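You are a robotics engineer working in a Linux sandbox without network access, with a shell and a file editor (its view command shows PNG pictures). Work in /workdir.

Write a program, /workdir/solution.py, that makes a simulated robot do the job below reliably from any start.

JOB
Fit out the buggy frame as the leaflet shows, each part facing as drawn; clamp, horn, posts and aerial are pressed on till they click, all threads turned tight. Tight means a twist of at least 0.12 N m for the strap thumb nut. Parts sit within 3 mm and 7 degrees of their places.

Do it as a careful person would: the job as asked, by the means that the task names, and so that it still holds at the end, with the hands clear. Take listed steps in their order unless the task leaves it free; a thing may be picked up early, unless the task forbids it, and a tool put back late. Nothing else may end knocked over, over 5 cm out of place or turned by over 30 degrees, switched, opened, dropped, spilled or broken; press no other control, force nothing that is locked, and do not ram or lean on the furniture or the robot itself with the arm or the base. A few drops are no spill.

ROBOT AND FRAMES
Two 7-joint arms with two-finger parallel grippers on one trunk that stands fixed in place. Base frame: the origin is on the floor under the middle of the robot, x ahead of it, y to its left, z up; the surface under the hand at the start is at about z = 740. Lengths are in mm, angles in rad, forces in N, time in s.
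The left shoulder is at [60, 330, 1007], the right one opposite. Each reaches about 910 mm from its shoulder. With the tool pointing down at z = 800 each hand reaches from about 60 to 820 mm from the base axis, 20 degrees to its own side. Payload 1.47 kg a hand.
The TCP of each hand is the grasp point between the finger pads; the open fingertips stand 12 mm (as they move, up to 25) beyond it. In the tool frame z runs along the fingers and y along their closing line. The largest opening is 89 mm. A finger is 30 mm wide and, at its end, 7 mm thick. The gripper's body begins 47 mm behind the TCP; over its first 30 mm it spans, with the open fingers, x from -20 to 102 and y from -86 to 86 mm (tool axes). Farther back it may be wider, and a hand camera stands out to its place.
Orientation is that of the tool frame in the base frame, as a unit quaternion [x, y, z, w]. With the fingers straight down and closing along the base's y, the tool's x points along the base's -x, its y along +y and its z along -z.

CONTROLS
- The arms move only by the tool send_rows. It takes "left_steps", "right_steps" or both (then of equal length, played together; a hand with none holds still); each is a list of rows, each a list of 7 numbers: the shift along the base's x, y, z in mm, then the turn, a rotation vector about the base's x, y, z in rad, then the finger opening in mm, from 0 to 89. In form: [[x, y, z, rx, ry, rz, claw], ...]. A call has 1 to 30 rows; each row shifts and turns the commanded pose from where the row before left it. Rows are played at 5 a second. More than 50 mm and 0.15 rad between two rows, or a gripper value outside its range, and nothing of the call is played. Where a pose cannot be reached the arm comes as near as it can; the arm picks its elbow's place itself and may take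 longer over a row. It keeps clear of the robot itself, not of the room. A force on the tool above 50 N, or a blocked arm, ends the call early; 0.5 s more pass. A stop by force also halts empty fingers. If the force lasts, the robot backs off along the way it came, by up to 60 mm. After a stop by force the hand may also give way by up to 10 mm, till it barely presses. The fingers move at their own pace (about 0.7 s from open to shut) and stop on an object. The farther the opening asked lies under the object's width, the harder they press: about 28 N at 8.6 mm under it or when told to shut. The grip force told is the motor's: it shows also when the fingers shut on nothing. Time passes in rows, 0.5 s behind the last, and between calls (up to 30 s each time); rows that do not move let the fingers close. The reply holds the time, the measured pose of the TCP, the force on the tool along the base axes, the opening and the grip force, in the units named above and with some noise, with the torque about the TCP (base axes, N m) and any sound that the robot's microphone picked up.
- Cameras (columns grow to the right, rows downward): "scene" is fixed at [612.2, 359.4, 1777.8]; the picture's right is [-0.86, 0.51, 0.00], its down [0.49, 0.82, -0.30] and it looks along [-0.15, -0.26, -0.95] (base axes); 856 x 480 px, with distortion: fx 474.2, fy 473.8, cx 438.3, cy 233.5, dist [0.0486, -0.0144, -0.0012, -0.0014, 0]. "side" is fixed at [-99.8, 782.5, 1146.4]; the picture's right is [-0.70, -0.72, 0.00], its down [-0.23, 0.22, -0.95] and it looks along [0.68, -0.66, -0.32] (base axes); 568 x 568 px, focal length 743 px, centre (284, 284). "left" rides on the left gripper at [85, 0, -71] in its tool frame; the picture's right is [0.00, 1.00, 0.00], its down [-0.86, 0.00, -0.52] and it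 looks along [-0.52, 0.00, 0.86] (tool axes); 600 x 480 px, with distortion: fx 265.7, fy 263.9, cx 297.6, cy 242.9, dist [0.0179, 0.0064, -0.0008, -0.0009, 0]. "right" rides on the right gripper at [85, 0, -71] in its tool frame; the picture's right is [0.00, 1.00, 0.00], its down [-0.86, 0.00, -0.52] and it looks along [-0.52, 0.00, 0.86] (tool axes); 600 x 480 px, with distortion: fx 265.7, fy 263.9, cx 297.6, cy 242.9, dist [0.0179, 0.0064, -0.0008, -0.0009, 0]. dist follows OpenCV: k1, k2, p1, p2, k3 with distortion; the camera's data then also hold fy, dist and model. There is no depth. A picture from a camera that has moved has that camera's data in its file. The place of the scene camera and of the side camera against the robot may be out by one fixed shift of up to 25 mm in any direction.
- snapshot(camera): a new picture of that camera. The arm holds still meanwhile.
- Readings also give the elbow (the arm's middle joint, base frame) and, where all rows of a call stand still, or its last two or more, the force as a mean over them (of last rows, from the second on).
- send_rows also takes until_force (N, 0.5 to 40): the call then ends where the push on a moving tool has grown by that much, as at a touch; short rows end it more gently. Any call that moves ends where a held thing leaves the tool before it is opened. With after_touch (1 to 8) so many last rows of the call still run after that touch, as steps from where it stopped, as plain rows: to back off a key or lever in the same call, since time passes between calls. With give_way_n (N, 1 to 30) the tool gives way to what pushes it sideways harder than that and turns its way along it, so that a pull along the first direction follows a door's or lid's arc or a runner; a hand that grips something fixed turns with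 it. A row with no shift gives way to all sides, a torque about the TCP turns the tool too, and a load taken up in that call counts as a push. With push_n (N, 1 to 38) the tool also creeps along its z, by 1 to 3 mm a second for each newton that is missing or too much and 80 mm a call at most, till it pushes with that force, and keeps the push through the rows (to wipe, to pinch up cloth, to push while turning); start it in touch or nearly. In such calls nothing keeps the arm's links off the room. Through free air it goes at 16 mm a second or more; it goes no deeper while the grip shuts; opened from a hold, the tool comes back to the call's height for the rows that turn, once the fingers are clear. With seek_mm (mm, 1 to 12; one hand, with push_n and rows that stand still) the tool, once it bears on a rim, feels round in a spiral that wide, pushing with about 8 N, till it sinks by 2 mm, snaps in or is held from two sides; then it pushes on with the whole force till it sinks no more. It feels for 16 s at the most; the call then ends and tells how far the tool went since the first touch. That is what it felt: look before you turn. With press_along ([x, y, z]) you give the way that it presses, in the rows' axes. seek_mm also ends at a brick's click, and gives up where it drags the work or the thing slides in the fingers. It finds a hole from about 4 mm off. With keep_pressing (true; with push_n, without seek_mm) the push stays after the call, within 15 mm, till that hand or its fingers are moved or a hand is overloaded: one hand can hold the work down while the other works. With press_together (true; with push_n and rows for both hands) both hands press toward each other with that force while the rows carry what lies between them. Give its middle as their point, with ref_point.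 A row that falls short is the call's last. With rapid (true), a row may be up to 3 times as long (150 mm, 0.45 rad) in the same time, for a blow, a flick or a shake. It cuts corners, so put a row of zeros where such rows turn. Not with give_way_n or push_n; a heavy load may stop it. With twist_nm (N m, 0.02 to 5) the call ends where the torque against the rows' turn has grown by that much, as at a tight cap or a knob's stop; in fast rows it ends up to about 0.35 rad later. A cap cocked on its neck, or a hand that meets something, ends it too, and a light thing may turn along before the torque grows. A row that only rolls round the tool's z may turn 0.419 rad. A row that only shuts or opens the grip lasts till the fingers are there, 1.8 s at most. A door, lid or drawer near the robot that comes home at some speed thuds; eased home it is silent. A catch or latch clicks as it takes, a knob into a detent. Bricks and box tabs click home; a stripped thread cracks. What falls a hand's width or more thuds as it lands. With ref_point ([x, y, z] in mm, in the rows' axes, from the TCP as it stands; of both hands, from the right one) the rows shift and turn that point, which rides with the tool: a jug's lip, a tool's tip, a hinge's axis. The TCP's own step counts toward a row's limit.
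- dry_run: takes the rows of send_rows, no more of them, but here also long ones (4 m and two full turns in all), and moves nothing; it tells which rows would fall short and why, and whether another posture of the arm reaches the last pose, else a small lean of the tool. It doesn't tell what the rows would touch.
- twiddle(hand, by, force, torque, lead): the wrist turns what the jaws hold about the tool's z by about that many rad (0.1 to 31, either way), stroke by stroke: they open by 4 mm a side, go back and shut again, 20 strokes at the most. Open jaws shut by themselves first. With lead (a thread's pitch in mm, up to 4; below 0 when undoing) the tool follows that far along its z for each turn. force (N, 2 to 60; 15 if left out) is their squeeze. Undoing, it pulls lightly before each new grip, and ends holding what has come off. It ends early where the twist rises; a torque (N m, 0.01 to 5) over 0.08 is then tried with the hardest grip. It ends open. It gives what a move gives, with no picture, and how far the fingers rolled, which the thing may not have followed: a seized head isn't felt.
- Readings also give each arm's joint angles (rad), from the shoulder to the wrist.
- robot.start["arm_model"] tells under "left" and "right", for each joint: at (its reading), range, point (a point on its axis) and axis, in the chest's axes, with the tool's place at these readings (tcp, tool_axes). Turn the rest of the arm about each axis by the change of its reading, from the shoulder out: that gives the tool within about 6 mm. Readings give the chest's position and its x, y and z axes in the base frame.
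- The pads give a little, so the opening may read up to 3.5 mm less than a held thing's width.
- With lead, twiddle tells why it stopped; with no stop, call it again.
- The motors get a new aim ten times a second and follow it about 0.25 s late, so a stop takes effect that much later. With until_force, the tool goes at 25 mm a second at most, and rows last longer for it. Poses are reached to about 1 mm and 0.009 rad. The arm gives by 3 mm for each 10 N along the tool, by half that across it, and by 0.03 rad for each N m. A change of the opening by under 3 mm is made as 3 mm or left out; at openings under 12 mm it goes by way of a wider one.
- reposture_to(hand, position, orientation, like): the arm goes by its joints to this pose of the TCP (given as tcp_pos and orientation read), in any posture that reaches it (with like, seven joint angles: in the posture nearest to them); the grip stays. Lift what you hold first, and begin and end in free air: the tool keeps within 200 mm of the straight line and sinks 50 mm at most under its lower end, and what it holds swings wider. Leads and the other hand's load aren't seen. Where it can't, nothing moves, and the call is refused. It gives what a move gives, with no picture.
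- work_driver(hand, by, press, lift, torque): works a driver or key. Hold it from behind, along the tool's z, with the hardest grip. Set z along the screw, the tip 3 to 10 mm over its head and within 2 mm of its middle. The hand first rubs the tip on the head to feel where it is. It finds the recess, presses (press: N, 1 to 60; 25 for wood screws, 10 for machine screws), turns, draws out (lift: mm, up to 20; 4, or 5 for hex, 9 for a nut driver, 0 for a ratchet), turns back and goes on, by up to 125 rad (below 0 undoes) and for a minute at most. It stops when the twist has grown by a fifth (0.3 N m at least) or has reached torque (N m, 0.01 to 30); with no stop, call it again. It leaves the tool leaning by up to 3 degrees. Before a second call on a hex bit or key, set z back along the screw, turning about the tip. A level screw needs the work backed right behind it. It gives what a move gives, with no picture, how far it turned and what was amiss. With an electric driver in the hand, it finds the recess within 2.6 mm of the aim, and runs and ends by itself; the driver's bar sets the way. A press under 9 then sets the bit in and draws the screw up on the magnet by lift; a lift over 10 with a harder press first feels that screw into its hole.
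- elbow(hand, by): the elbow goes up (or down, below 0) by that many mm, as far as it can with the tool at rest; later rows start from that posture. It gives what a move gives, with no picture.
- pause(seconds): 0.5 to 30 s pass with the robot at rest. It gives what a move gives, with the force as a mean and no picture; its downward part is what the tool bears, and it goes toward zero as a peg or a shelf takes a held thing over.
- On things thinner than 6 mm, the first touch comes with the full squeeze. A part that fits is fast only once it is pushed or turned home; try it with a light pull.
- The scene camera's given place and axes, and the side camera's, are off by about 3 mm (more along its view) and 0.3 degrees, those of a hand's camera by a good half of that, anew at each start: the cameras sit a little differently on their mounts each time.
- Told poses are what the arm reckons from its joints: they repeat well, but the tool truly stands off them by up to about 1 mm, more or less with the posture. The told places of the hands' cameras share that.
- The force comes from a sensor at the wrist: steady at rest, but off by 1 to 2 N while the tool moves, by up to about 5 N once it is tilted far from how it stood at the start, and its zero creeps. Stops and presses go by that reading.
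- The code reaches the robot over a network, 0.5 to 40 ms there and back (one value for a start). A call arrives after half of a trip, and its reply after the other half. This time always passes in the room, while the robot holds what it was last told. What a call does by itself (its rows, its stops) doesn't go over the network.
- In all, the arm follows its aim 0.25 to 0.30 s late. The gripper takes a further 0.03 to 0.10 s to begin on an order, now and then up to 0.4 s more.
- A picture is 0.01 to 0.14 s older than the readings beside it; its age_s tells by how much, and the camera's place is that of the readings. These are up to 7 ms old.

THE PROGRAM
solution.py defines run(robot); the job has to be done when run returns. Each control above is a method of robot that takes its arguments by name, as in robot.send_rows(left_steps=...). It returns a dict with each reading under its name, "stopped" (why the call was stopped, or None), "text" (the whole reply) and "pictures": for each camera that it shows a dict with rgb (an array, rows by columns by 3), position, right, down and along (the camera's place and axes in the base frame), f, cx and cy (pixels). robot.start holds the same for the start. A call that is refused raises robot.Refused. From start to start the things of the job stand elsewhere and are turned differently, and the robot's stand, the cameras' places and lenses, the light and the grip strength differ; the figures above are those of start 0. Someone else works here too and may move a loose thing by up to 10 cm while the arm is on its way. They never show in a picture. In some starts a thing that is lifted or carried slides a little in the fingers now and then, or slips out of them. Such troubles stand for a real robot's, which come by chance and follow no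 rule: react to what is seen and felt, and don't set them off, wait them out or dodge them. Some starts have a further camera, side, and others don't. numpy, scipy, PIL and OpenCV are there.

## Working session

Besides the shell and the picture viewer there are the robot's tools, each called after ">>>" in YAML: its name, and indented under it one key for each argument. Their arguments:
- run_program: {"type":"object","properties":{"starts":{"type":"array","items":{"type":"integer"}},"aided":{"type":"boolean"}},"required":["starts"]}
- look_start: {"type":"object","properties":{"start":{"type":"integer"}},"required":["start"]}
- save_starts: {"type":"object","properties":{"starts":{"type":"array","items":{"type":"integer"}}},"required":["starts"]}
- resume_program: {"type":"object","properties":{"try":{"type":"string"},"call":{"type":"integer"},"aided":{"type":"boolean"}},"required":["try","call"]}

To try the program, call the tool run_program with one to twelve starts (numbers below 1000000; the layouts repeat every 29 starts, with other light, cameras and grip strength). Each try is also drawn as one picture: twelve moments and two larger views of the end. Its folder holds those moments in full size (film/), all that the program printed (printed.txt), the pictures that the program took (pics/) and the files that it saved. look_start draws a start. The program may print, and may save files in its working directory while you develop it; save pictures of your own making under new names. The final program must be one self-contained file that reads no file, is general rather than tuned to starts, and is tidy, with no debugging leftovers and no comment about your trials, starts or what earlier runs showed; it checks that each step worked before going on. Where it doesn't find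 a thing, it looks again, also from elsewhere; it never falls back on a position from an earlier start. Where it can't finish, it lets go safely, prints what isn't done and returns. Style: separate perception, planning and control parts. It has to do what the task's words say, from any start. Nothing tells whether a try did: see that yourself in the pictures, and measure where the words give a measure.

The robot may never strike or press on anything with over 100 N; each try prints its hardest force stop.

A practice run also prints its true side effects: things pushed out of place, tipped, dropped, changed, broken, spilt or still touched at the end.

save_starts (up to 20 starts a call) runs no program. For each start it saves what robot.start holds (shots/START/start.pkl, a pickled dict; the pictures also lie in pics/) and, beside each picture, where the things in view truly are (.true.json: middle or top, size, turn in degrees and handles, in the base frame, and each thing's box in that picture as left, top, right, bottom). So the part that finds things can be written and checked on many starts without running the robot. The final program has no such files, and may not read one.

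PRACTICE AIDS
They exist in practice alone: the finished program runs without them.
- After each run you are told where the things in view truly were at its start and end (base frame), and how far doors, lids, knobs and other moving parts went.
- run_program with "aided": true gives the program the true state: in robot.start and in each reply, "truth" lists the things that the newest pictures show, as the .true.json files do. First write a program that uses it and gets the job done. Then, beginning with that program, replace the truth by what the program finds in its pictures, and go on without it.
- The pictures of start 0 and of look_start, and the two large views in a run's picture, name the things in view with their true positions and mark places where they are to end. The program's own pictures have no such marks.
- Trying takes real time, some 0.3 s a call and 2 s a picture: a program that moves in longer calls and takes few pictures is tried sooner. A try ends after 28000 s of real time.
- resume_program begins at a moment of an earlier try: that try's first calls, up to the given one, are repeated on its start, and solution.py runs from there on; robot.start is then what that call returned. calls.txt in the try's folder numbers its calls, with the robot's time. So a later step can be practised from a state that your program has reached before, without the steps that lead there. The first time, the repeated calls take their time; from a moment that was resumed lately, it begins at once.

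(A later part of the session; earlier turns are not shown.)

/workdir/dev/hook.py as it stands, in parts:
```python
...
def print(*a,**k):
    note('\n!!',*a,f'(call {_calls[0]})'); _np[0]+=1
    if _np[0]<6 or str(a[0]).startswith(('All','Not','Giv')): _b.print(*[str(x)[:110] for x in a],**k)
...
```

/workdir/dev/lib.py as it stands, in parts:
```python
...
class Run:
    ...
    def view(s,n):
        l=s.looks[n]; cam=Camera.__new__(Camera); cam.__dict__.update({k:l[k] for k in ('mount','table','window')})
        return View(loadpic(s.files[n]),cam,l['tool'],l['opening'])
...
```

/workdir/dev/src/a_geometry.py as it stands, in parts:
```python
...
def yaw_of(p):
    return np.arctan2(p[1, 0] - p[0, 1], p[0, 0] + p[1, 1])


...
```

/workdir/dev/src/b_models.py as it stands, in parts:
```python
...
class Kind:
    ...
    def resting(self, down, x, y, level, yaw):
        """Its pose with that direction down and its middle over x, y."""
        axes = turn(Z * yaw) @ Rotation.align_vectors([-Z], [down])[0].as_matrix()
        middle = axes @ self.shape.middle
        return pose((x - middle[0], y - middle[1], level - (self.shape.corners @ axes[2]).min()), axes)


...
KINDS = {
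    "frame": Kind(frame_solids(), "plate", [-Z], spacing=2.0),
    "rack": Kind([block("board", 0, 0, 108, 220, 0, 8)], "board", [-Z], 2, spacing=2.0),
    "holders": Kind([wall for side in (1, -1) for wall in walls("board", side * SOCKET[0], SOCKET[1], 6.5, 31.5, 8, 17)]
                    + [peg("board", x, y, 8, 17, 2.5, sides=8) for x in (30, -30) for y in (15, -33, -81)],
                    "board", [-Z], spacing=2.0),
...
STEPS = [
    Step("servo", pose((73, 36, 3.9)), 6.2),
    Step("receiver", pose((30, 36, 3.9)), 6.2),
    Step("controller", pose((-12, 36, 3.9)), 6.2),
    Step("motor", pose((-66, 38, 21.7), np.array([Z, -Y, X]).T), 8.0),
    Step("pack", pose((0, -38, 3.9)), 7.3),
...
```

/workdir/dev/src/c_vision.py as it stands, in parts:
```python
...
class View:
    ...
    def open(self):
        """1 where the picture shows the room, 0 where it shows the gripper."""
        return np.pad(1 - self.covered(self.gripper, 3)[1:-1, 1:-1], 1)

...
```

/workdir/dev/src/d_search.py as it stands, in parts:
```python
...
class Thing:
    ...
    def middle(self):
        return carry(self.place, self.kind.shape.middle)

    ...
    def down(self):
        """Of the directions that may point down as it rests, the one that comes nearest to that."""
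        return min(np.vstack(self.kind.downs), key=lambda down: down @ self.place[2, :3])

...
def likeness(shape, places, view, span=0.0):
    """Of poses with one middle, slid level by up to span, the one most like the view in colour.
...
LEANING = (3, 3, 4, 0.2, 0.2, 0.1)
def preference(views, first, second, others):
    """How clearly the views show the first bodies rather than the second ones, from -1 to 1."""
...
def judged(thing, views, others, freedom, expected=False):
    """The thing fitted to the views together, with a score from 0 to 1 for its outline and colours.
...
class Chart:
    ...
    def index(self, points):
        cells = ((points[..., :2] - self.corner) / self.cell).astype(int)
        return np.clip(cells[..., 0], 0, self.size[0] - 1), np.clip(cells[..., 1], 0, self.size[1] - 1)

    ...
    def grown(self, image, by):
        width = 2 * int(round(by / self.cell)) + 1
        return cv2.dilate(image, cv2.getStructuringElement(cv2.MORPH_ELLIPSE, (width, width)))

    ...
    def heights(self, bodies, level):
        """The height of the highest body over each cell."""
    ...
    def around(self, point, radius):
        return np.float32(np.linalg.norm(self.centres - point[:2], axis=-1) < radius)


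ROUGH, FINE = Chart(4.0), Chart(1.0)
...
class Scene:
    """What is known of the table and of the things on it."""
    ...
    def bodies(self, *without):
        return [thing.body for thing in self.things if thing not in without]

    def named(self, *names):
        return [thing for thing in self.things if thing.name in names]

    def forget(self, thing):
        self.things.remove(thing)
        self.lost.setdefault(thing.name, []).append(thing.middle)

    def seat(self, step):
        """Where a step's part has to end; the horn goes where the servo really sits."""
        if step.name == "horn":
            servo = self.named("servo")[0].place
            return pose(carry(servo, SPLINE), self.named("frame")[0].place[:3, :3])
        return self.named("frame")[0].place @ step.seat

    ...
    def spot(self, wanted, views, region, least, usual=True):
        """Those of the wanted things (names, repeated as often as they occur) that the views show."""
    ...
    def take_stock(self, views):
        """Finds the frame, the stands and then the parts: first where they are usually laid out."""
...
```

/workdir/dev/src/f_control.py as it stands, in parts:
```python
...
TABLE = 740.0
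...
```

View /workdir/out/m227.png

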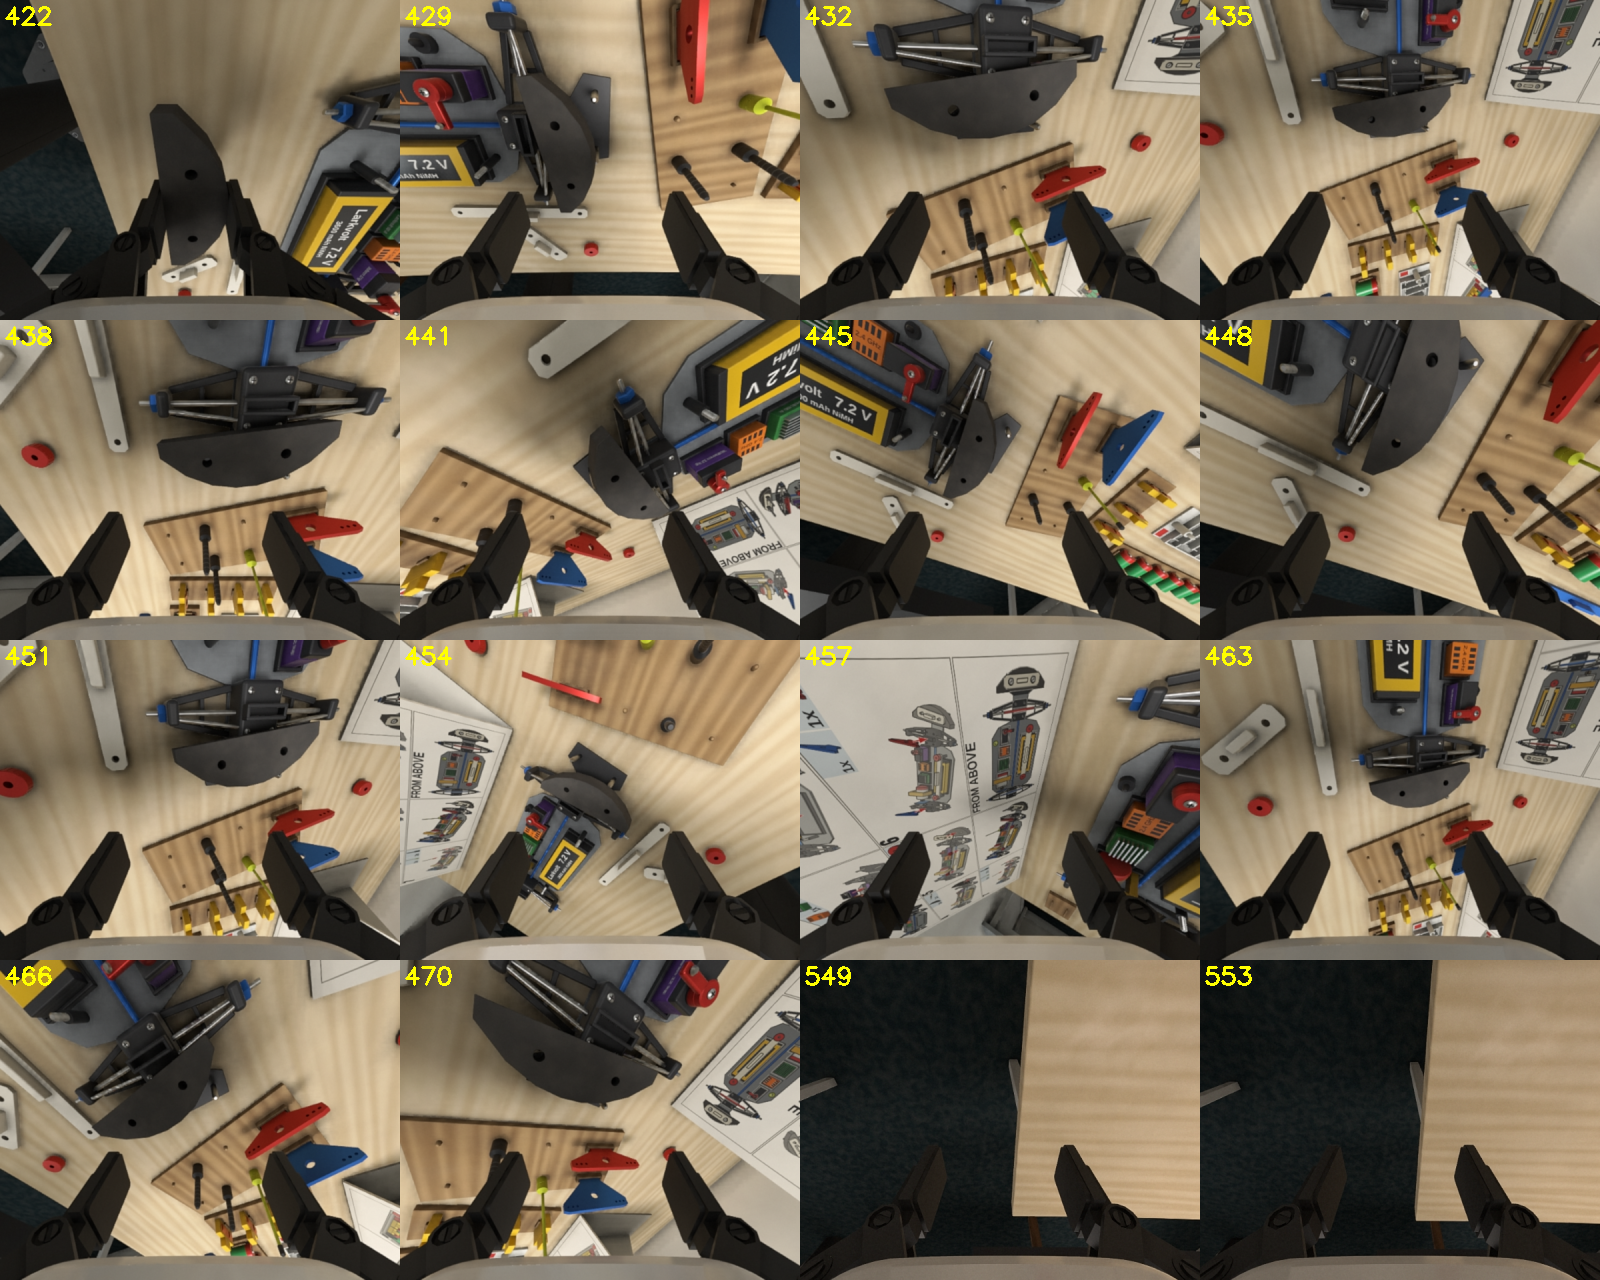

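```bash
cd /workdir && cat dev/src/d_search.py
```

```text
@dataclass(eq=False)
class Thing:
    name: str
    place: np.ndarray = None
    score: float = 0.0
    seated: bool = False

    @property
    def kind(self):
        return KINDS[self.name]

    @property
    def body(self):
        return self.kind.shape, self.place

    @property
    def middle(self):
        return carry(self.place, self.kind.shape.middle)

    @property
    def down(self):
        """Of the directions that may point down as it rests, the one that comes nearest to that."""
        return min(np.vstack(self.kind.downs), key=lambda down: down @ self.place[2, :3])

    @property
    def fallen(self):
        """Whether it lies otherwise than is to be expected."""
        return (self.kind.downs[:self.kind.usual] @ self.down).max() < 0.99

    def nearest(self, seat):
        """Of the like poses at a seat, the one that it is turned most like."""
        return min(self.kind.variants(seat), key=lambda place: angle_between(place, self.place))

    def misfit(self, seat):
        """How far it is off a seat: in mm at its middle, and as the angles of its lean and its turn."""
        nearest = self.nearest(seat)
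        lean = np.arccos(np.clip(seat[:3, 2] @ self.place[:3, 2], -1, 1))
        twist = abs(yaw_of(inverse(nearest) @ self.place)) * (self.kind.turns != ROUND)
        return np.linalg.norm(self.middle - carry(nearest, self.kind.shape.middle)), lean, twist

    def overturned(self):
        """Its pose if it were turned over about its length, where it lies."""
        kind, shape = self.kind, self.kind.shape
        over = turn(np.pi * np.eye(3)[shape.lengthwise % 2])
        down = max(np.vstack(kind.downs), key=lambda down: down @ over @ self.down)
        over = Rotation.align_vectors([self.down], [over @ down])[0].as_matrix() @ over
        rise = ((shape.corners - shape.middle) @ np.array([self.down, down]).T).max(0) @ (1, -1)
        return self.place @ pose(shape.middle - over @ shape.middle + rise * self.down, over)

    def lookalikes(self):
        """The thing in other poses that are easily mistaken for its own."""
        axes, shape = self.place[:3, :3], self.kind.shape
        places = [turned(self.place, angle * axes @ self.down, self.middle) for angle in (np.pi, np.pi / 2)]
        if axes[2, 2] < -0.9 or (axes[2, 2] > 0.9 and self.kind.two_faced):
            places.append(self.overturned())
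        if shape.radius > 45:
            places += [shifted(self.place, by * axes[:, shape.lengthwise]) for by in (11, -11)]
        return [Thing(self.name, place) for place in places]


def likeness(shape, places, view, span=0.0):
    """Of poses with one middle, slid level by up to span, the one most like the view in colour.

    Gives that likeness, from 0 to 1, and the pose.
    """
    middle = carry(places[0], shape.middle)
    sight, distance = unit(middle - view.eye), np.linalg.norm(middle - view.eye)
    first = unit(np.cross(view.place[:3, 1], sight))
    pitch = max(shape.grain, 0.7 * distance / view.focal[0])
    inner = int(shape.radius / np.sqrt(max(1 - (shape.radius / distance) ** 2, 0.4)) / pitch) + 4
    slide = int(span / pitch)
    ticks = np.arange(-inner - slide, inner + slide + 1) * pitch
    grid = middle + ticks[None, :, None] * first + ticks[:, None, None] * np.cross(sight, first)
    core = grid[slide:len(grid) - slide, slide:len(grid) - slide]
    rays = unit(core - view.eye).reshape(-1, 3)
    seen = view.read(view.open, grid)
    matches = {colour: seen * view.read(view.match(COLOUR_NAMES[colour]), grid) + (1 - seen) * 0.4
               for colour in set(shape.colours)}
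    best = -1.0, places[0]
    for place in places:
        _, colours, bodies = cast([(shape, place)], view.eye, rays)
        colours = np.where(bodies == 0, colours, -1).reshape(core.shape[:2])
        scores, total = 0, 1e-9
        for colour, match in matches.items():
            patch = np.uint8(colours == colour)
            if patch.any():
                ring = cv2.dilate(patch, np.ones((3, 3)), iterations=3) * (colours < 0)
                weight = np.sqrt(patch.sum())
                template = patch / patch.sum() - 0.7 * ring / max(ring.sum(), 1)
                scores += weight * cv2.matchTemplate(match, np.float32(template), cv2.TM_CCORR)
                total += weight
        scores = np.atleast_2d(scores / total)
        row, column = np.unravel_index(scores.argmax(), scores.shape)
        if scores.max() > best[0]:
            ray = grid[inner + row, inner + column] - view.eye
            best = scores.max(), shifted(place, view.eye + ray * (middle[2] - view.eye[2]) / ray[2] - middle)
    return best


def best_views(points, views, most):
    """The views that show the points best: whole, near and from above."""
    merits = []
    for view in views:
        sight = points.mean(0) - view.eye
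        shown = view.read(view.open, points[None]).mean() * (sight @ view.place[:3, 2] > 0)
        merits.append((shown > 0.4) * shown ** 3 * -sight[2] / (sight @ sight))
    return [views[i] for i in np.argsort(merits)[::-1][:most] if merits[i] > 0]


def few_points(shape, place, count=40):
    return carry(place, shape.skin[::len(shape.skin) // count + 1])


LYING = (3, 3, 0.2, 0.002, 0.002, 0.08)
LEANING = (3, 3, 4, 0.2, 0.2, 0.1)


def preference(views, first, second, others):
    """How clearly the views show the first bodies rather than the second ones, from -1 to 1."""
    votes = [np.zeros(1)]
    for view in views:
        mask = view.covered(first + second, 0) * view.open
        stride = int(np.sqrt(mask.sum() / 3000)) + 1
        mask = mask[::stride, ::stride] > 0
        if mask.any():
            rays, colours = view.rays(stride * np.argwhere(mask)[:, ::-1]), np.zeros((2, *mask.shape), int)
            for image, bodies in zip(colours, (first, second)):
                image[mask] = cast(bodies + others, view.eye, rays)[1]
            differ = cv2.morphologyEx(np.uint8(colours[0] != colours[1]), cv2.MORPH_OPEN, np.ones((2, 2))) > 0
            matches = np.take_along_axis(np.array([view.match(name)[::stride, ::stride] for name in PALETTE]),
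                                         colours, 0)
            votes.append((matches[0] - matches[1])[differ])
    votes = np.hstack(votes)
    return votes.sum() / (np.abs(votes).sum() + 0.03 * len(votes) + 5)


def judged(thing, views, others, freedom, expected=False):
    """The thing fitted to the views together, with a score from 0 to 1 for its outline and colours.

    If it is expected there, like colours round it do not count against it.
    """
    shape = thing.kind.shape
    fit = fit_pose(shape, thing.place, views, freedom, [view.gripper + others for view in views],
                   slack=0.7 * (len(views) > 1))
    colours = np.mean([likeness(shape, [fit.place], view)[0] for view in views])
    if expected and colours < 0.7:
        colours = max(colours, 0.7 * preference(views, [(shape, fit.place)], [], others))
    plain = fit.place[2, 2] < -0.9 and not thing.kind.two_faced  # a plain underside fits almost any face
    odds = 0.85 if plain else 1.0
    return Thing(thing.name, fit.place, odds * np.sqrt(fit.share * max(colours, 0)))


def triangulated(thing, views):
    """A thing's pose, moved to where the lines of sight to it meet."""
    shape, normal, pull = thing.kind.shape, 0.002 * np.eye(3), np.zeros(3)
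    for view in views:
        sight = unit(carry(likeness(shape, [thing.place], view, 25)[1], shape.middle) - view.eye)
        across = np.eye(3) - np.outer(sight, sight)
        normal, pull = normal + across, pull + across @ (view.eye - thing.middle)
    return shifted(thing.place, np.linalg.solve(normal, pull))


def leaning(lying, views, others, level):
    """A thing that was fitted as lying flat, or a pose leaning on others that the views show better."""
    shape, best, tilts = lying.kind.shape, lying, [np.zeros(3)]
    if shape.radius < 30:
        tilts += [angle * turn(Z * way * np.pi / 3) @ X for angle in (0.35, 0.8) for way in range(6)]
    for start, tilt in itertools.product((lying.place, triangulated(lying, views)), tilts):
        thing = Thing(lying.name, turned(start, tilt, carry(start, shape.middle)))
        for _ in range(2):
            thing = judged(thing, views, others, LEANING, True)
        lowest = carry(thing.place, shape.corners)[:, 2].min()
        if thing.score > max(best.score, lying.score + 0.04) and lowest > level - 1.5:
            best = thing
    return best if best is lying else likeliest(best, best.lookalikes(), views, others, LEANING)


def likeliest(best, rivals, views, others, freedom):
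    """A fitted thing, or the one of its rivals that the views clearly show better."""
    for rival in rivals:
        rival = judged(rival, views, others, freedom, True)
        lead, needed = rival.score - best.score, 0.3 * (best.place[2, 2] > -0.9)
        if lead > -0.15 and 3 * lead + preference(views, [rival.body], [best.body], others) > needed:
            best = rival
    return best


def fit_held(thing, view, pads, others):
    """Fits a thing that is held at a point between the pads, and may have slid down or tipped there."""
    line = view.tool[:3, 1]
    down = unit(line * line[2] - Z)
    pivot, choices = carry(inverse(thing.place), pads), []
    for slide, tip in ((0, 0), (4.5, 0), (9, 0), (14, 0), (0, 0.35), (0, -0.35), (0, 0.7), (0, -0.7)):
        if tip and max(choice[1].share for choice in choices) > 0.4:
            break
        start = shifted(turned(thing.place, tip * line, pads), slide * down)
        axes = np.array([np.cross(line, down), line, down]).T if slide else view.tool[:3, :3]
        freedom = (0.5, 0.6, 1.5, 0.012, 0.02, 0.015) if slide else (1.5, 0.6, 0.15, 0.012, 0.05, 0.015)
        fit = fit_pose(thing.kind.shape, start, [view], freedom, [view.gripper + others], axes, pivot, 10)
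        aside = (carry(fit.place, pivot) - carry(start, pivot)) @ axes[:, 0]
        doubt = 0.02 * aside ** 2 + (0.12 + 0.005 * slide if slide else 0.3 * bool(tip))
        choices.append((fit.share - doubt, fit))
    return max(choices, key=lambda choice: choice[0])[1]


class Chart:
    """A grid of square cells over the table."""

    def __init__(self, cell):
        self.cell, self.corner = cell, np.array([120.0, -760.0])
        self.size = int(900 / cell), int(1380 / cell)
        self.centres = self.corner + cell * (np.dstack(np.indices(self.size)) + 0.5)

    def index(self, points):
        cells = ((points[..., :2] - self.corner) / self.cell).astype(int)
        return np.clip(cells[..., 0], 0, self.size[0] - 1), np.clip(cells[..., 1], 0, self.size[1] - 1)

    def at_level(self, level):
        return np.dstack([self.centres, np.broadcast_to(level, self.size)])

    def grown(self, image, by):
        width = 2 * int(round(by / self.cell)) + 1
        return cv2.dilate(image, cv2.getStructuringElement(cv2.MORPH_ELLIPSE, (width, width)))

    def blurred(self, image, by):
        return cv2.GaussianBlur(image, (0, 0), by / self.cell)

    def heights(self, bodies, level):
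        """The height of the highest body over each cell."""
        heights = np.full(self.size, level, np.float32)
        solids = [carry(place, np.vstack([s.bottom, s.top])) for shape, place in bodies for s in shape.solids]
        for corners in sorted(solids, key=lambda corners: corners[:, 2].max()):
            cells = np.rint(16 * ((corners[:, :2] - self.corner) / self.cell - 0.5)).astype(np.int32)
            cv2.fillConvexPoly(heights, cv2.convexHull(cells[:, ::-1].copy()), corners[:, 2].max(), shift=4)
        return heights

    def shrunk(self, image, by):
        return image.max() - self.grown(image.max() - image, by)

    def patches(self, image, area):
        """The connected patches of an image that are larger than area."""
        _, labels, stats, _ = cv2.connectedComponentsWithStats(image, connectivity=4)
        return image * (stats[labels, cv2.CC_STAT_AREA] * self.cell ** 2 > area)

    def around(self, point, radius):
        return np.float32(np.linalg.norm(self.centres - point[:2], axis=-1) < radius)


ROUGH, FINE = Chart(4.0), Chart(1.0)
CLUTTER = 45  # the height taken for things that are not known


def search(name, rests, views, region, levels, known, most):
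    """Things of a kind that the views show in a region of the rough chart, the likeliest first.

    levels holds the height that a thing would rest at over each cell, known the other bodies.
    """
    kind, guesses = KINDS[name], []
    shape = kind.shape
    alike = GREYS if kind.key in GREYS else [kind.key]
    unknown = [view.open * (1 - view.covered(known, 1, alike)) for view in views]
    evidences = {}
    for down in rests:
        lying = kind.resting(down, 0, 0, 0, 0)
        keyed = carry(lying, shape.skin[shape.skin_colours == COLOUR_NAMES.index(kind.key)])
        height = 5 * round(np.median(keyed[:, 2]) / 5)
        if height not in evidences:
            grid = ROUGH.at_level(levels + height)
            evidences[height] = region * (
                sum(view.read(view.match(kind.key) * mask, grid) for view, mask in zip(views, unknown))
                / np.maximum(sum(view.read(view.open, grid) for view in views), 1))
        reach = np.linalg.norm(carry(lying, shape.corners)[:, :2], axis=1).max()
        spread = max(0.8 * np.sqrt(keyed[:, :2].var(0).sum()), 5)
        bumps = ROUGH.blurred(evidences[height], spread) - ROUGH.blurred(evidences[height], 2 * spread)
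        peaks = np.argwhere((bumps == ROUGH.grown(bumps, 8)) & (bumps > max(0.02, 0.15 * bumps.max())))
        period = 2 * np.pi
        if abs(unit(down)[2]) > 0.999:
            period /= kind.turns if kind.turns < ROUND else np.inf
        yaws = np.linspace(0, period, int(period * reach / (3 * shape.grain)) + 1, endpoint=False)
        for cell in sorted(map(tuple, peaks), key=lambda cell: -bumps[cell])[:most]:
            places = [kind.resting(down, *ROUGH.centres[cell], levels[cell], yaw) for yaw in yaws]
            span = 0.4 * reach + np.hypot(*keyed.mean(0)[:2]) + 8
            for view in best_views(few_points(shape, places[0]), views, 2):
                score, place = likeness(shape, places, view, span)
                guesses.append(Thing(name, place, score))
    guesses.sort(key=lambda thing: -thing.score)
    found = []
    for guess in guesses[:6]:
        near = best_views(few_points(shape, guess.place), views, 3)
        if near and guess.score > max(0.25, 0.6 * guesses[0].score):
            fits = sorted((judged(guess, [view], known, LYING) for view in near), key=lambda thing: -thing.score)
            found.append(Thing(name, fits[0].place, np.mean([thing.score for thing in fits[:2]])))
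    return sorted(found, key=lambda thing: -thing.score)


def overlap(a, b):
    """The share of the smaller of two things that lies in or at the other, as seen from above."""
    a, b = sorted((a, b), key=lambda thing: thing.kind.shape.radius)
    hull = cv2.convexHull(np.float32(carry(b.place, b.kind.shape.corners)[:, :2]))
    return np.mean([cv2.pointPolygonTest(hull, (x, y), False) > 0 for x, y, _ in few_points(*a.body)])


class Scene:
    """What is known of the table and of the things on it."""

    def __init__(self, views, level):
        self.level, self.things, self.leaflets = level, [], []
        self.lost = {}    # for each name, the places where such a thing went missing
        self.haunts = []  # the part in work as it lay and as it is to sit: dropped there, it may fall in
        self.unknown = np.full(ROUGH.size, level, np.float32)
        self.bare = self.bare_table(views)
        self.top = cv2.fillConvexPoly(np.zeros_like(self.bare), cv2.convexHull(cv2.findNonZero(self.bare)), 1)

    def bodies(self, *without):
        return [thing.body for thing in self.things if thing not in without]

    def named(self, *names):
        return [thing for thing in self.things if thing.name in names]

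    def forget(self, thing):
        self.things.remove(thing)
        self.lost.setdefault(thing.name, []).append(thing.middle)

    def seat(self, step):
        """Where a step's part has to end; the horn goes where the servo really sits."""
        if step.name == "horn":
            servo = self.named("servo")[0].place
            return pose(carry(servo, SPLINE), self.named("frame")[0].place[:3, :3])
        return self.named("frame")[0].place @ step.seat

    def shown(self, views, images):
        """The cells where images of the views mostly say yes."""
        grid = ROUGH.at_level(self.level)
        seen = sum(view.read(view.open, grid) for view in views)
        return np.uint8(sum(view.read(view.open * image, grid) for view, image in zip(views, images))
                        > 0.4 * np.maximum(seen, 1))

    def bare_table(self, views):
        """The cells where the views show the table, or where known things hide it."""
        bare = self.shown(views, [np.maximum(view.match("table") - view.match("white"),
                                             view.covered(self.bodies() + self.leaflets, 3)) for view in views])
        return ROUGH.patches(cv2.morphologyEx(bare, cv2.MORPH_OPEN, np.ones((3, 3))), 1e5)

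    def spot(self, wanted, views, region, least, usual=True):
        """Those of the wanted things (names, repeated as often as they occur) that the views show."""
        wanted, known = list(wanted), self.bodies()
        bases = self.named("rack", "cradle") if usual else self.things
        levels = ROUGH.heights([thing.body for thing in bases], self.level)
        found = [thing for name in dict.fromkeys(wanted) for thing in search(
            name, KINDS[name].rests[:KINDS[name].usual if usual else None], views, region, levels, known, 8)]
        spotted = []
        for thing in sorted(found, key=lambda thing: -thing.score):
            rivals = spotted + [other for other in self.things if other.kind.key == thing.kind.key]
            if thing.name in wanted and thing.score > least and all(overlap(thing, other) < 0.3 for other in rivals):
                wanted.remove(thing.name)
                spotted.append(thing)
        return spotted

    def add(self, things):
        """Takes things in; they account for what was not known where they lie."""
        self.things += things
        explained = ROUGH.grown(ROUGH.heights([thing.body for thing in things], 0), 20) > 0
        self.unknown[explained & (self.unknown <= self.level + CLUTTER)] = self.level
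        return things

    def find(self, wanted, views, region, least, usual=True):
        """Takes in those of the wanted things that the views show."""
        return self.add(self.spot(wanted, views, region, least, usual))

    def take_stock(self, views):
        """Finds the frame, the stands and then the parts: first where they are usually laid out."""
        for name in ("frame", "rack", "cradle"):
            self.find([name], views, self.top, 0.45)
        self.find_leaflets(views)
        self.map_table(views)
        racked = ROUGH.heights([thing.body for thing in self.named("rack")], 0) > 0
        self.find([name for name in self.missing() if name in RACKED], views, racked, 0.45)
        for rack, stay in itertools.product(self.named("rack"), self.named(*STAYS)[:1]):
            x, y, _ = carry(inverse(rack.place), stay.middle)
            from_stay = flat_pose(x, y, 0, np.pi * (y < 0)) @ pose((-np.sign(x * y) * SOCKET[0], -SOCKET[1], 0))
            self.things.append(Thing("holders", rack.place @ from_stay))
        for frame in self.named("frame"):
            near = self.usable * ROUGH.around(frame.middle, 460)
            near *= np.abs(ROUGH.centres[..., 1] - frame.middle[1]) < 380
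            for region, least in ((near, 0.6), (self.usable, 0.65), (near, 0.5)):
                self.find(self.missing(), views, region, least)
        self.map_table(views)

    def missing(self):
        names = [step.name for step in STEPS]
        for thing in self.named(*names):
            names.remove(thing.name)
        return names

    def find_leaflets(self, views):
        """Finds the leaflets' stands, each by a straight stretch of the near edge of all that is paper."""
        paper = self.shown(views, [view.match("white") * (1 - view.covered(self.bodies(), 3)) for view in views])
        paper = ROUGH.grown(ROUGH.shrunk(ROUGH.grown(paper * ROUGH.shrunk(self.top, 20), 12), 20), 8)
        paper = ROUGH.patches(paper, 22000)
        columns = np.flatnonzero(paper.any(0))
        front = ROUGH.at_level(self.level)[paper.argmax(0)[columns], columns]
        while len(front):
            lines = []
            for yaw in np.radians(np.arange(-30, 30, 0.5)):
                depth, along, _ = (front @ turn(Z * yaw)).T
                near = depth[np.maximum(6 - np.abs(depth - depth[:, None]), 0).sum(1).argmax()]
                on = np.flatnonzero(np.abs(depth - near) < 6)
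                on = max(np.split(on, np.flatnonzero(np.diff(along[on]) > 60) + 1), key=len)
                lines.append(((6 - np.abs(depth[on] - near)).sum(), yaw, near, on, along[on]))
            _, yaw, near, on, along = max(lines, key=lambda line: line[0])
            if len(on) * ROUGH.cell < 120:
                break
            self.leaflets.append((leaflet_shape(along.min() - 4, along.max() + 4),
                                  pose(self.level * Z, turn(Z * yaw)) @ pose((near - 4) * X)))
            front = np.delete(front, np.s_[on[0]:on[-1] + 1], 0)

    def map_table(self, views):
        """Marks where things may lie, and guesses the height of all that is not known."""
        self.bare = self.bare_table(views)
        self.usable = ROUGH.grown(ROUGH.shrunk(ROUGH.grown(self.bare, 44), 44), 16)
        self.unknown = np.float32(self.level + CLUTTER * (1 - self.bare) * ROUGH.shrunk(self.top, 20))
        for shape, place in self.leaflets:
            depth, along, _ = carry(inverse(place), ROUGH.at_level(self.level)).transpose(2, 0, 1)
            under = (depth > 0) & (along > shape.lows[0, 1]) & (along < shape.highs[0, 1])
            self.unknown[under] = self.level + np.minimum(10 + LEAFLET_SLOPE * depth[under], LEAFLET_HEIGHT)
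            self.usable[under] = 0

    def ground(self, thing):
        """The heights of the table and of the larger things that a thing might lie on."""
        larger = [other for other in self.things if other.kind.shape.radius > thing.kind.shape.radius]
        return ROUGH.heights([other.body for other in larger if thing.fallen or other.name != "holders"], self.level)

    def unsettled(self, thing):
        """Whether a thing is at the edge of another, so that it may lean."""
        ground, skin = self.ground(thing), carry(thing.place, thing.kind.shape.skin)
        cells, heights = ROUGH.index(skin), skin[:, 2]
        return ((heights - ROUGH.grown(ground, 4)[cells]).min() < -2
                or (heights - ground[cells])[heights < heights.min() + 3].max() > 5)

    def refit(self, thing, views):
        """Brings a thing's pose up to date from close views, its lean too if there are several."""
        others = self.bodies(thing)
        best = judged(thing, views, others, LYING, True)
        rivals = best.lookalikes()
        if best.score < 0.5:
            rivals += search(thing.name, thing.kind.rests, views, ROUGH.around(thing.middle, 30),
                             self.ground(thing), others, 2)[:2]
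        best = likeliest(best, rivals, views, others, LYING)
        if len(views) > 1:
            best = leaning(best, views, others, self.level)
        if best.score < 0.38 or any(overlap(best, twin) > 0.5 for twin in self.named(thing.name) if twin is not thing):
            return False
        thing.place, thing.score = best.place, best.score
        return True

    def review(self, view, centre, *without):
        """Follows the loose things round a point that have moved, and forgets those that are gone."""
        for thing in self.named("rack", "cradle", *(step.name for step in STEPS)):
            if thing.seated or thing in without or np.linalg.norm(thing.middle - centre) > 160:
                continue
            nearer = [other.body for other in self.things
                      if other is not thing and other.middle[2] > thing.middle[2] - 3]
            shown = view.read(view.open * (1 - view.covered(nearer, 0)), few_points(*thing.body)[None]).mean()
            if shown > 0.75 and likeness(thing.kind.shape, [thing.place], view, 8)[0] < 0.2:
                note("    review:", thing.name, "has moved")  # DEV
                self.forget(thing)
                self.find([thing.name], [view], ROUGH.around(thing.middle, 130), 0.55)

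    def move_frame(self, place):
        """Moves the frame to a pose, and all that is seated on it."""
        change = place @ inverse(self.named("frame")[0].place)
        for thing in self.things:
            if thing.seated or thing.name == "frame":
                thing.place = change @ thing.place
```

```bash
cd /workdir && cat dev/offl.py && cat dev/build.sh && cat dev/src/x_late.py 2>/dev/null || cat dev/x_late.py; grep -n "buffer" dev/src/b_models.py; sed -n '/^class Kind/,/^KINDS/p' dev/src/b_models.py; cat dev/ed.py
```

```text
"""views from a final run's pictures"""
from lib import *
def pics(run): return sorted(glob.glob(f'/workdir/runs/{run}/pics/*.png'),key=lambda p:int(os.path.basename(p).split('_')[0]))
def tool_of(p):
    cam=pose(p['position'],Rotation.from_matrix(np.array([p['right'],p['down'],p['along']]).T).as_matrix())
    return cam@inverse(TOLD)
TOLD=pose((85, 0, -70.7), turn(-0.5433 * Y) @ turn(np.pi / 2 * Z))
class Run:
    def __init__(s,run):
        s.P=[p for p in pics(run) if not os.path.basename(p).startswith('000')]; s.cams={'left':Camera(),'right':Camera()}; s.survey=[]
        for side in s.cams:
            own=[s.view(int(os.path.basename(p).split('_')[0])) for p in s.P[:12] if side in p]
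            s.cams[side].calibrate(own); s.survey+=own
    def view(s,n,opening=88.8):
        path=next(p for p in s.P if int(os.path.basename(p).split('_')[0])==n); p=loadpic(path)
        return View(p,s.cams['left' if 'left' in path else 'right'],tool_of(p),opening)
# build.sh            -> final program (lines marked "# DEV" are left out)
# build.sh dev [RESUME [ONLY]] -> with the hook
cd /workdir
if [ -z "$1" ]; then cat dev/src/*.py | grep -v '# DEV$' > solution.py
else cat dev/src/*.py > solution.py
  R=None; [ -n "$2" ] && [ "$2" != "-" ] && R="'/workdir/runs/$2.pkl'"
  printf '\n\nRESUME=%s\nONLY=%s\n' "$R" "${3:-None}" >> solution.py; cat dev/hook.py >> solution.py; [ -n "$EXTRA" ] && cat dev/$EXTRA >> solution.py
fi
python3 -c "import ast;ast.parse(open('/workdir/solution.py').read())"; wc -l solution.py


# test hook: begin in mid-job (first DONE steps are seated); at the end push the tall stay over
DONE=5
_survey2=Job.survey
def _late(self):
    _survey2(self); sc=self.scene
    for i,st in enumerate(STEPS[:DONE]):
        sc.things=[t for t in sc.things if t.name!=st.name or t.seated]
        sc.things.append(Thing(st.name,sc.seat(st),1,True)); _done.append(i)
    for t in sc.named('horn'): note('horn at',t.middle.round(),t.down.round(2),t.score); sc.forget(t)
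Job.survey=_late
_fit2=Job.fit; _pushed=[]
def _pfit(self,step):
    _fit2(self,step)
    if step is STEPS[16] and not _pushed:
        _pushed.append(1); seat=self.scene.seat(STEPS[12]); hand=self.hands['left']; yaw=yaw_of(seat)+np.pi/2
        at=lambda x,z: tool_pose(carry(seat,(x,0,z+fingertip(0))),yaw)
        self.travel(hand,at(-18,90),0); hand.go(at(-18,46)); hand.feel(at(-3,46),3,1); hand.go(at(-18,46)); hand.go(at(-18,100),60)
Job.fit=_pfit
179:    "buffer": Kind([slab("black", mirrored([(22.8, 8), (19, 25.6), (8.9, 44.9), (-7.1, 61.8), (-18, 61.8)]), 0, 17.8),
232:    Step("buffer", pose((186, 0, 3.9)), 31.2),
class Kind:
    """A sort of thing: how it looks, how it may lie, and where it can be pinched.

    rests are the directions that may point down; the first ones, as many as usual tells, are to be
    expected. It looks the same in so many turns about its z (ROUND for any). A pinch is a point,
    a closing line and a width; the spare ones serve where it has fallen over. If it is two-faced, its
    underside looks much like its top. Its weight is in N.
    """
    solids: list
    key: str
    rests: list
    turns: int = 1
    pinches: list = ()
    spares: list = ()
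    spacing: float = 1.5
    usual: int = 1
    rounding: float = 0.0
    two_faced: bool = False
    weight: float = 0.5

    def shape(self):
        return Shape(self.solids, self.spacing, self.rounding)

    def variants(self, place):
        return [place @ flat_pose(0, 0, 0, 2 * np.pi * k / self.turns) for k in range(self.turns)]

    def downs(self):
        """For each of its rests, all the like directions."""
        return np.array([[like[:3, :3] @ unit(down) for like in self.variants(np.eye(4))] for down in self.rests])

    def tipped(self, down, towards):
        """Directions from a rest's towards another one that, pointing down, let it fall back on that rest."""
        axis = np.cross(unit(down), towards)
        ways = turn(np.outer(np.arange(6) * 0.2, unit(axis))) @ unit(down)
        heights = ((self.shape.corners - self.shape.skin.mean(0)) @ ways.T).max(0)
        rising = np.cumprod(np.diff(heights) > 0.1) * (np.linalg.norm(axis) > 0.1)
        return [ways[k] for k in (2, 4) if rising[k]]

    def resting(self, down, x, y, level, yaw):
        """Its pose with that direction down and its middle over x, y."""
        axes = turn(Z * yaw) @ Rotation.align_vectors([-Z], [down])[0].as_matrix()
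        middle = axes @ self.shape.middle
        return pose((x - middle[0], y - middle[1], level - (self.shape.corners @ axes[2]).min()), axes)


ROUND = 24
SOCKET = 28, 79  # where a stay stands on the rack; the other one mirrors it
KINDS = {
M='dev/src/b_models.py'; S='dev/src/d_search.py'; P='dev/src/e_planning.py'; C='dev/src/f_control.py'; V='dev/src/c_vision.py'; G='dev/src/a_geometry.py'
def sub(p,a,b,n=1):
    s=open(p).read(); assert s.count(a)>=1,(p,a); assert n==0 or s.count(a)==1,('many',a); open(p,'w').write(s.replace(a,b))
def span(p,a,b,new):
    s=open(p).read(); assert s.count(a)==1,(s.count(a),a); i=s.index(a); j=s.index(b,i+1); open(p,'w').write(s[:i]+new+s[j:])
```

```bash
cd /workdir && sed -n 179,183p dev/src/b_models.py && sed -n '/^STEPS/,/^]/p' dev/src/b_models.py && cat dev/lib.py | head -40 && nproc && cat > dev/t227.py <<'E'
from offl import *
import pickle,time
r=Run('053_start227')
sc=Scene(r.survey,TABLE); sc.take_stock(r.survey)
for st in STEPS[:7]:
    sc.things=[t for t in sc.things if t.name!=st.name or t.seated]
    sc.things.append(Thing(st.name,sc.seat(st),1,True))
for t in sc.named('buffer'): sc.forget(t)
print([(t.name,t.middle.round()) for t in sc.things])
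pickle.dump([(t.name,t.place,t.seated) for t in sc.things],open('out/t227.pkl','wb'))
true=np.array([666,-159,782.])
region=ROUGH.around(true,220)*ROUGH.grown(sc.top,24)
for n in (429,435,445,454,463):
    v=r.view(n); t0=time.time()
    out=sc.spot(['buffer'],[v],region,0.2,usual=False)
    print(n,[(t.middle.round(),round(t.score,2),t.down.round(2)) for t in out],round(time.time()-t0,1))
E
cd dev && python3 t227.py 2>&1 | tail -20
```

```text
    "buffer": Kind([slab("black", mirrored([(22.8, 8), (19, 25.6), (8.9, 44.9), (-7.1, 61.8), (-18, 61.8)]), 0, 17.8),
                    hole(0, 28, 17.8, 3.5), hole(0, -28, 17.8, 3.5)],
                   "black", [-Z, -X], 1, [((2.4, 0, 10), X, 40.8)], [((16, 0, 8.9), Z, 17.8)]),
    "strap": Kind([slab("white", chamfered(88, 9, 4), 0, 5.2), block("white", 0, 0, 51, 7.2, 5.2, 17.5),
                   hole(78, 0, 5.2, 3), hole(-78, 0, 5.2, 3)],
STEPS = [
    Step("servo", pose((73, 36, 3.9)), 6.2),
    Step("receiver", pose((30, 36, 3.9)), 6.2),
    Step("controller", pose((-12, 36, 3.9)), 6.2),
    Step("motor", pose((-66, 38, 21.7), np.array([Z, -Y, X]).T), 8.0),
    Step("pack", pose((0, -38, 3.9)), 7.3),
    Step("horn", pose((83, 36, 41.6)), 5.6, "click", (0, 0, 13)),
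    Step("clamp", pose((-66, 38, 3.9)), 6.5, "click", (0, 0, 45.7)),
    Step("buffer", pose((186, 0, 3.9)), 31.2),
    Step("strap", pose((0, -38, 27.3)), 12.0),
    Step("brace", pose((186, 0, 21.8)), 13.3),
    Step("nut", pose((78, -38, 32.7)), 7.0, "thread"),
    Step("nut", pose((-78, -38, 32.7)), 7.0, "thread"),
    Step("tall stay", pose((-128.5, 0, 29.9)), 8.2),
    Step("short stay", pose((128.5, 0, 29.9)), 8.2),
    Step("post", pose((186, 28, 26.7)), 8.4, "click"),
    Step("post", pose((186, -28, 26.7)), 8.4, "click"),
    Step("aerial", pose((58, 63, 11.6)), 6.6, "click"),
]
import glob,os,json,sys
for _f in sorted(glob.glob('/workdir/dev/src/*.py')):
    exec(compile(open(_f).read(),_f,'exec'))
def loadpic(path):
    p=json.load(open(path[:-4]+'.json')); p['rgb']=cv2.imread(path)[...,::-1].copy(); return p
def draw(view,shape,place,others=(),k=3,pad=15,im=None):
    o=Outline(view,shape,place,others)
    if not len(o.local): return np.zeros((10,10,3),np.uint8)
    off,tr=o.offsets(o.strengths(3),np.zeros(len(o.local)),1.2)
    lo=np.maximum(o.pixels.min(0)-pad,0).astype(int); hi=(o.pixels.max(0)+pad).astype(int)
    im=np.clip(255*(np.clip(view.rgb[lo[1]:hi[1],lo[0]:hi[0],::-1],0,255)/255)**0.75,0,255).astype(np.uint8)
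    if k>20: k=k/max(im.shape[:2])
    im=cv2.resize(im,None,fx=k,fy=k,interpolation=cv2.INTER_CUBIC)
    for p,t,f in zip(o.pixels,tr,off):
        q=((p-lo+0.5)*k-0.5)
        cv2.circle(im,tuple(int(round(v)) for v in q),1,(0,255,0) if t>0.3 and abs(f)<1 else (255,0,255),-1)
    return im
import pickle,time
np.set_printoptions(suppress=True,linewidth=200,precision=3)
def quat_pose(p,q): return pose(p,Rotation.from_quat(q).as_matrix())
def load_survey(s,run='012',verbose=False):
    st,log=pickle.load(open(f'/workdir/runs/{run}_start{s}/survey.pkl','rb')); views=[]; cams={}
    for h in ('left','right'):
        cam=cams[h]=Camera()
        vs=[View(p,cam,T,o) for side,p,T,o,q in log if side==h]
        cam.calibrate([v for v in vs if v.opening>88]); verbose=False
        for v in vs: v.place=v.tool@cam.mount
        C=inverse(Camera().mount)@cam.mount
        if verbose: print(s,h,'share',round(fit.share,2),fit.count,'corr',C[:3,3],rotvec_of(C[:3,:3])*1000,'mount',cam.mount[:3,3])
        views+=vs
    return st,views,cams
TRUE={'servo':'steering servo','receiver':'receiver','controller':'speed controller','motor':'buggy motor','pack':'drive pack','horn':'servo horn','clamp':'motor clamp','buffer':'front buffer','strap':'pack strap','brace':'buffer brace','nut':'strap thumb nut','tall stay':'tall blue damper stay','short stay':'short red damper stay','post':'body post'}
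def truth(s):
    T={}
    for f in glob.glob(f'/workdir/shots/{s%29}/pics/000_*.true.json'):
        for t in json.load(open(f))['things']: T[(t['name'],tuple(t['centre']))]=t
    return list(T.values())
def off_truth(th,T):
    c=[t for t in T if t['name']==TRUE.get(th.name)]
    if not c: return f'{th.middle.round(0)} {np.degrees(yaw_of(th.place)):.0f}'
2
[('frame', array([681., -18., 760.])), ('rack', array([ 680., -292.,  744.])), ('cradle', array([751., 289., 744.])), ('short stay', array([ 749., -243.,  767.])), ('post', array([ 640., -269.,  778.])), ('post', array([ 655., -327.,  778.])), ('aerial', array([ 703., -316.,  796.])), ('tall stay', array([ 763., -297.,  774.])), ('holders', array([ 686., -288.,  753.])), ('strap', array([559., -80., 749.])), ('nut', array([ 882., -225.,  746.])), ('brace', array([487., -99., 748.])), ('nut', array([ 480., -172.,  746.])), ('servo', array([717., -67., 766.])), ('receiver', array([717., -24., 753.])), ('controller', array([717.,  18., 756.])), ('motor', array([719.,  78., 762.])), ('pack', array([643.,   6., 756.])), ('horn', array([708., -77., 790.])), ('clamp', array([719.,  72., 767.]))]
Traceback (most recent call last):
  File "/workdir/dev/t227.py", line 10, in <module>
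    pickle.dump([(t.name,t.place,t.seated) for t in sc.things],open('out/t227.pkl','wb'))
                                                               ~~~~^^^^^^^^^^^^^^^^^^^^^
FileNotFoundError: [Errno 2] No such file or directory: 'out/t227.pkl'
```

```bash
cd /workdir && sed -i "/pickle.dump/d" dev/t227.py && cat >> dev/t227.py <<'E'
# the close pairs
others=sc.bodies()
K=KINDS['buffer']
for pair in ((429,432),(438,441),(448,451),(466,470)):
    vs=[r.view(n) for n in pair]
    best=None
    for yaw in np.radians([-83+90,-83-90,-83,97]):
        th=Thing('buffer',K.resting(-Z,666,-159,773,yaw))
        for _ in range(3): th=judged(th,vs,others,LEANING,True)
        if best is None or th.score>best.score: best=th
    print(pair,best.middle.round(),round(best.score,2),best.place[2,:3].round(2),np.degrees(yaw_of(best.place)).round(),
      'likeness',[round(likeness(K.shape,[best.place],v)[0],2) for v in vs],'pref',preference(vs,[best.body],[],others))
g=ROUGH.heights(others,740); i,j=ROUGH.index(best.middle); print((g[i-8:i+9:2,j-8:j+9:2]-740).round())
E
cd dev && python3 t227.py 2>&1 | tail -n +2
```

```text
429 [(array([ 624., -164.,  760.]), np.float64(0.48), array([-1.,  0.,  0.]))] 0.6
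435 [(array([ 633., -161.,  749.]), np.float64(0.44), array([ 0.,  0., -1.]))] 1.5
445 [(array([ 629., -167.,  760.]), np.float64(0.46), array([-1.,  0.,  0.]))] 0.9
454 [(array([881., -40., 760.]), np.float64(0.42), array([-1.,  0.,  0.]))] 0.8
463 [(array([ 696., -176.,  749.]), np.float64(0.58), array([ 0.,  0., -1.]))] 1.6
(429, 432) [ 667. -160.  782.] 0.75 [0.13 0.01 0.99] -83.0 likeness [np.float64(0.48), np.float64(0.65)] pref 0.9375091642383133
(438, 441) [ 668. -160.  782.] 0.72 [ 0.13 -0.    0.99] -83.0 likeness [np.float64(0.68), np.float64(0.61)] pref 0.9188500139105228
(448, 451) [ 667. -159.  782.] 0.77 [0.13 0.01 0.99] -83.0 likeness [np.float64(0.61), np.float64(0.7)] pref 0.9181485592967988
(466, 470) [ 667. -159.  782.] 0.75 [0.13 0.   0.99] -83.0 likeness [np.float64(0.62), np.float64(0.63)] pref 0.939922105094791
[[ 0.  0.  0.  0.  0.  0.  0. 28. 28.]
 [ 3.  3.  3.  3.  0.  0. 28. 28. 28.]
 [ 3. 35.  3.  3.  0.  0. 28. 28. 28.]
 [ 3.  3.  3.  3.  3.  0. 28. 28. 28.]
 [ 3.  3.  3.  3.  4.  4. 29. 31. 38.]
 [ 3.  3.  3.  3.  4.  4. 29. 29. 38.]
 [ 3.  3.  3.  3.  4.  4. 29. 29. 38.]
 [ 3.  3.  3.  3.  4.  4. 29. 31. 38.]
 [ 3.  3.  3.  3.  4.  4. 29. 29. 38.]]
```

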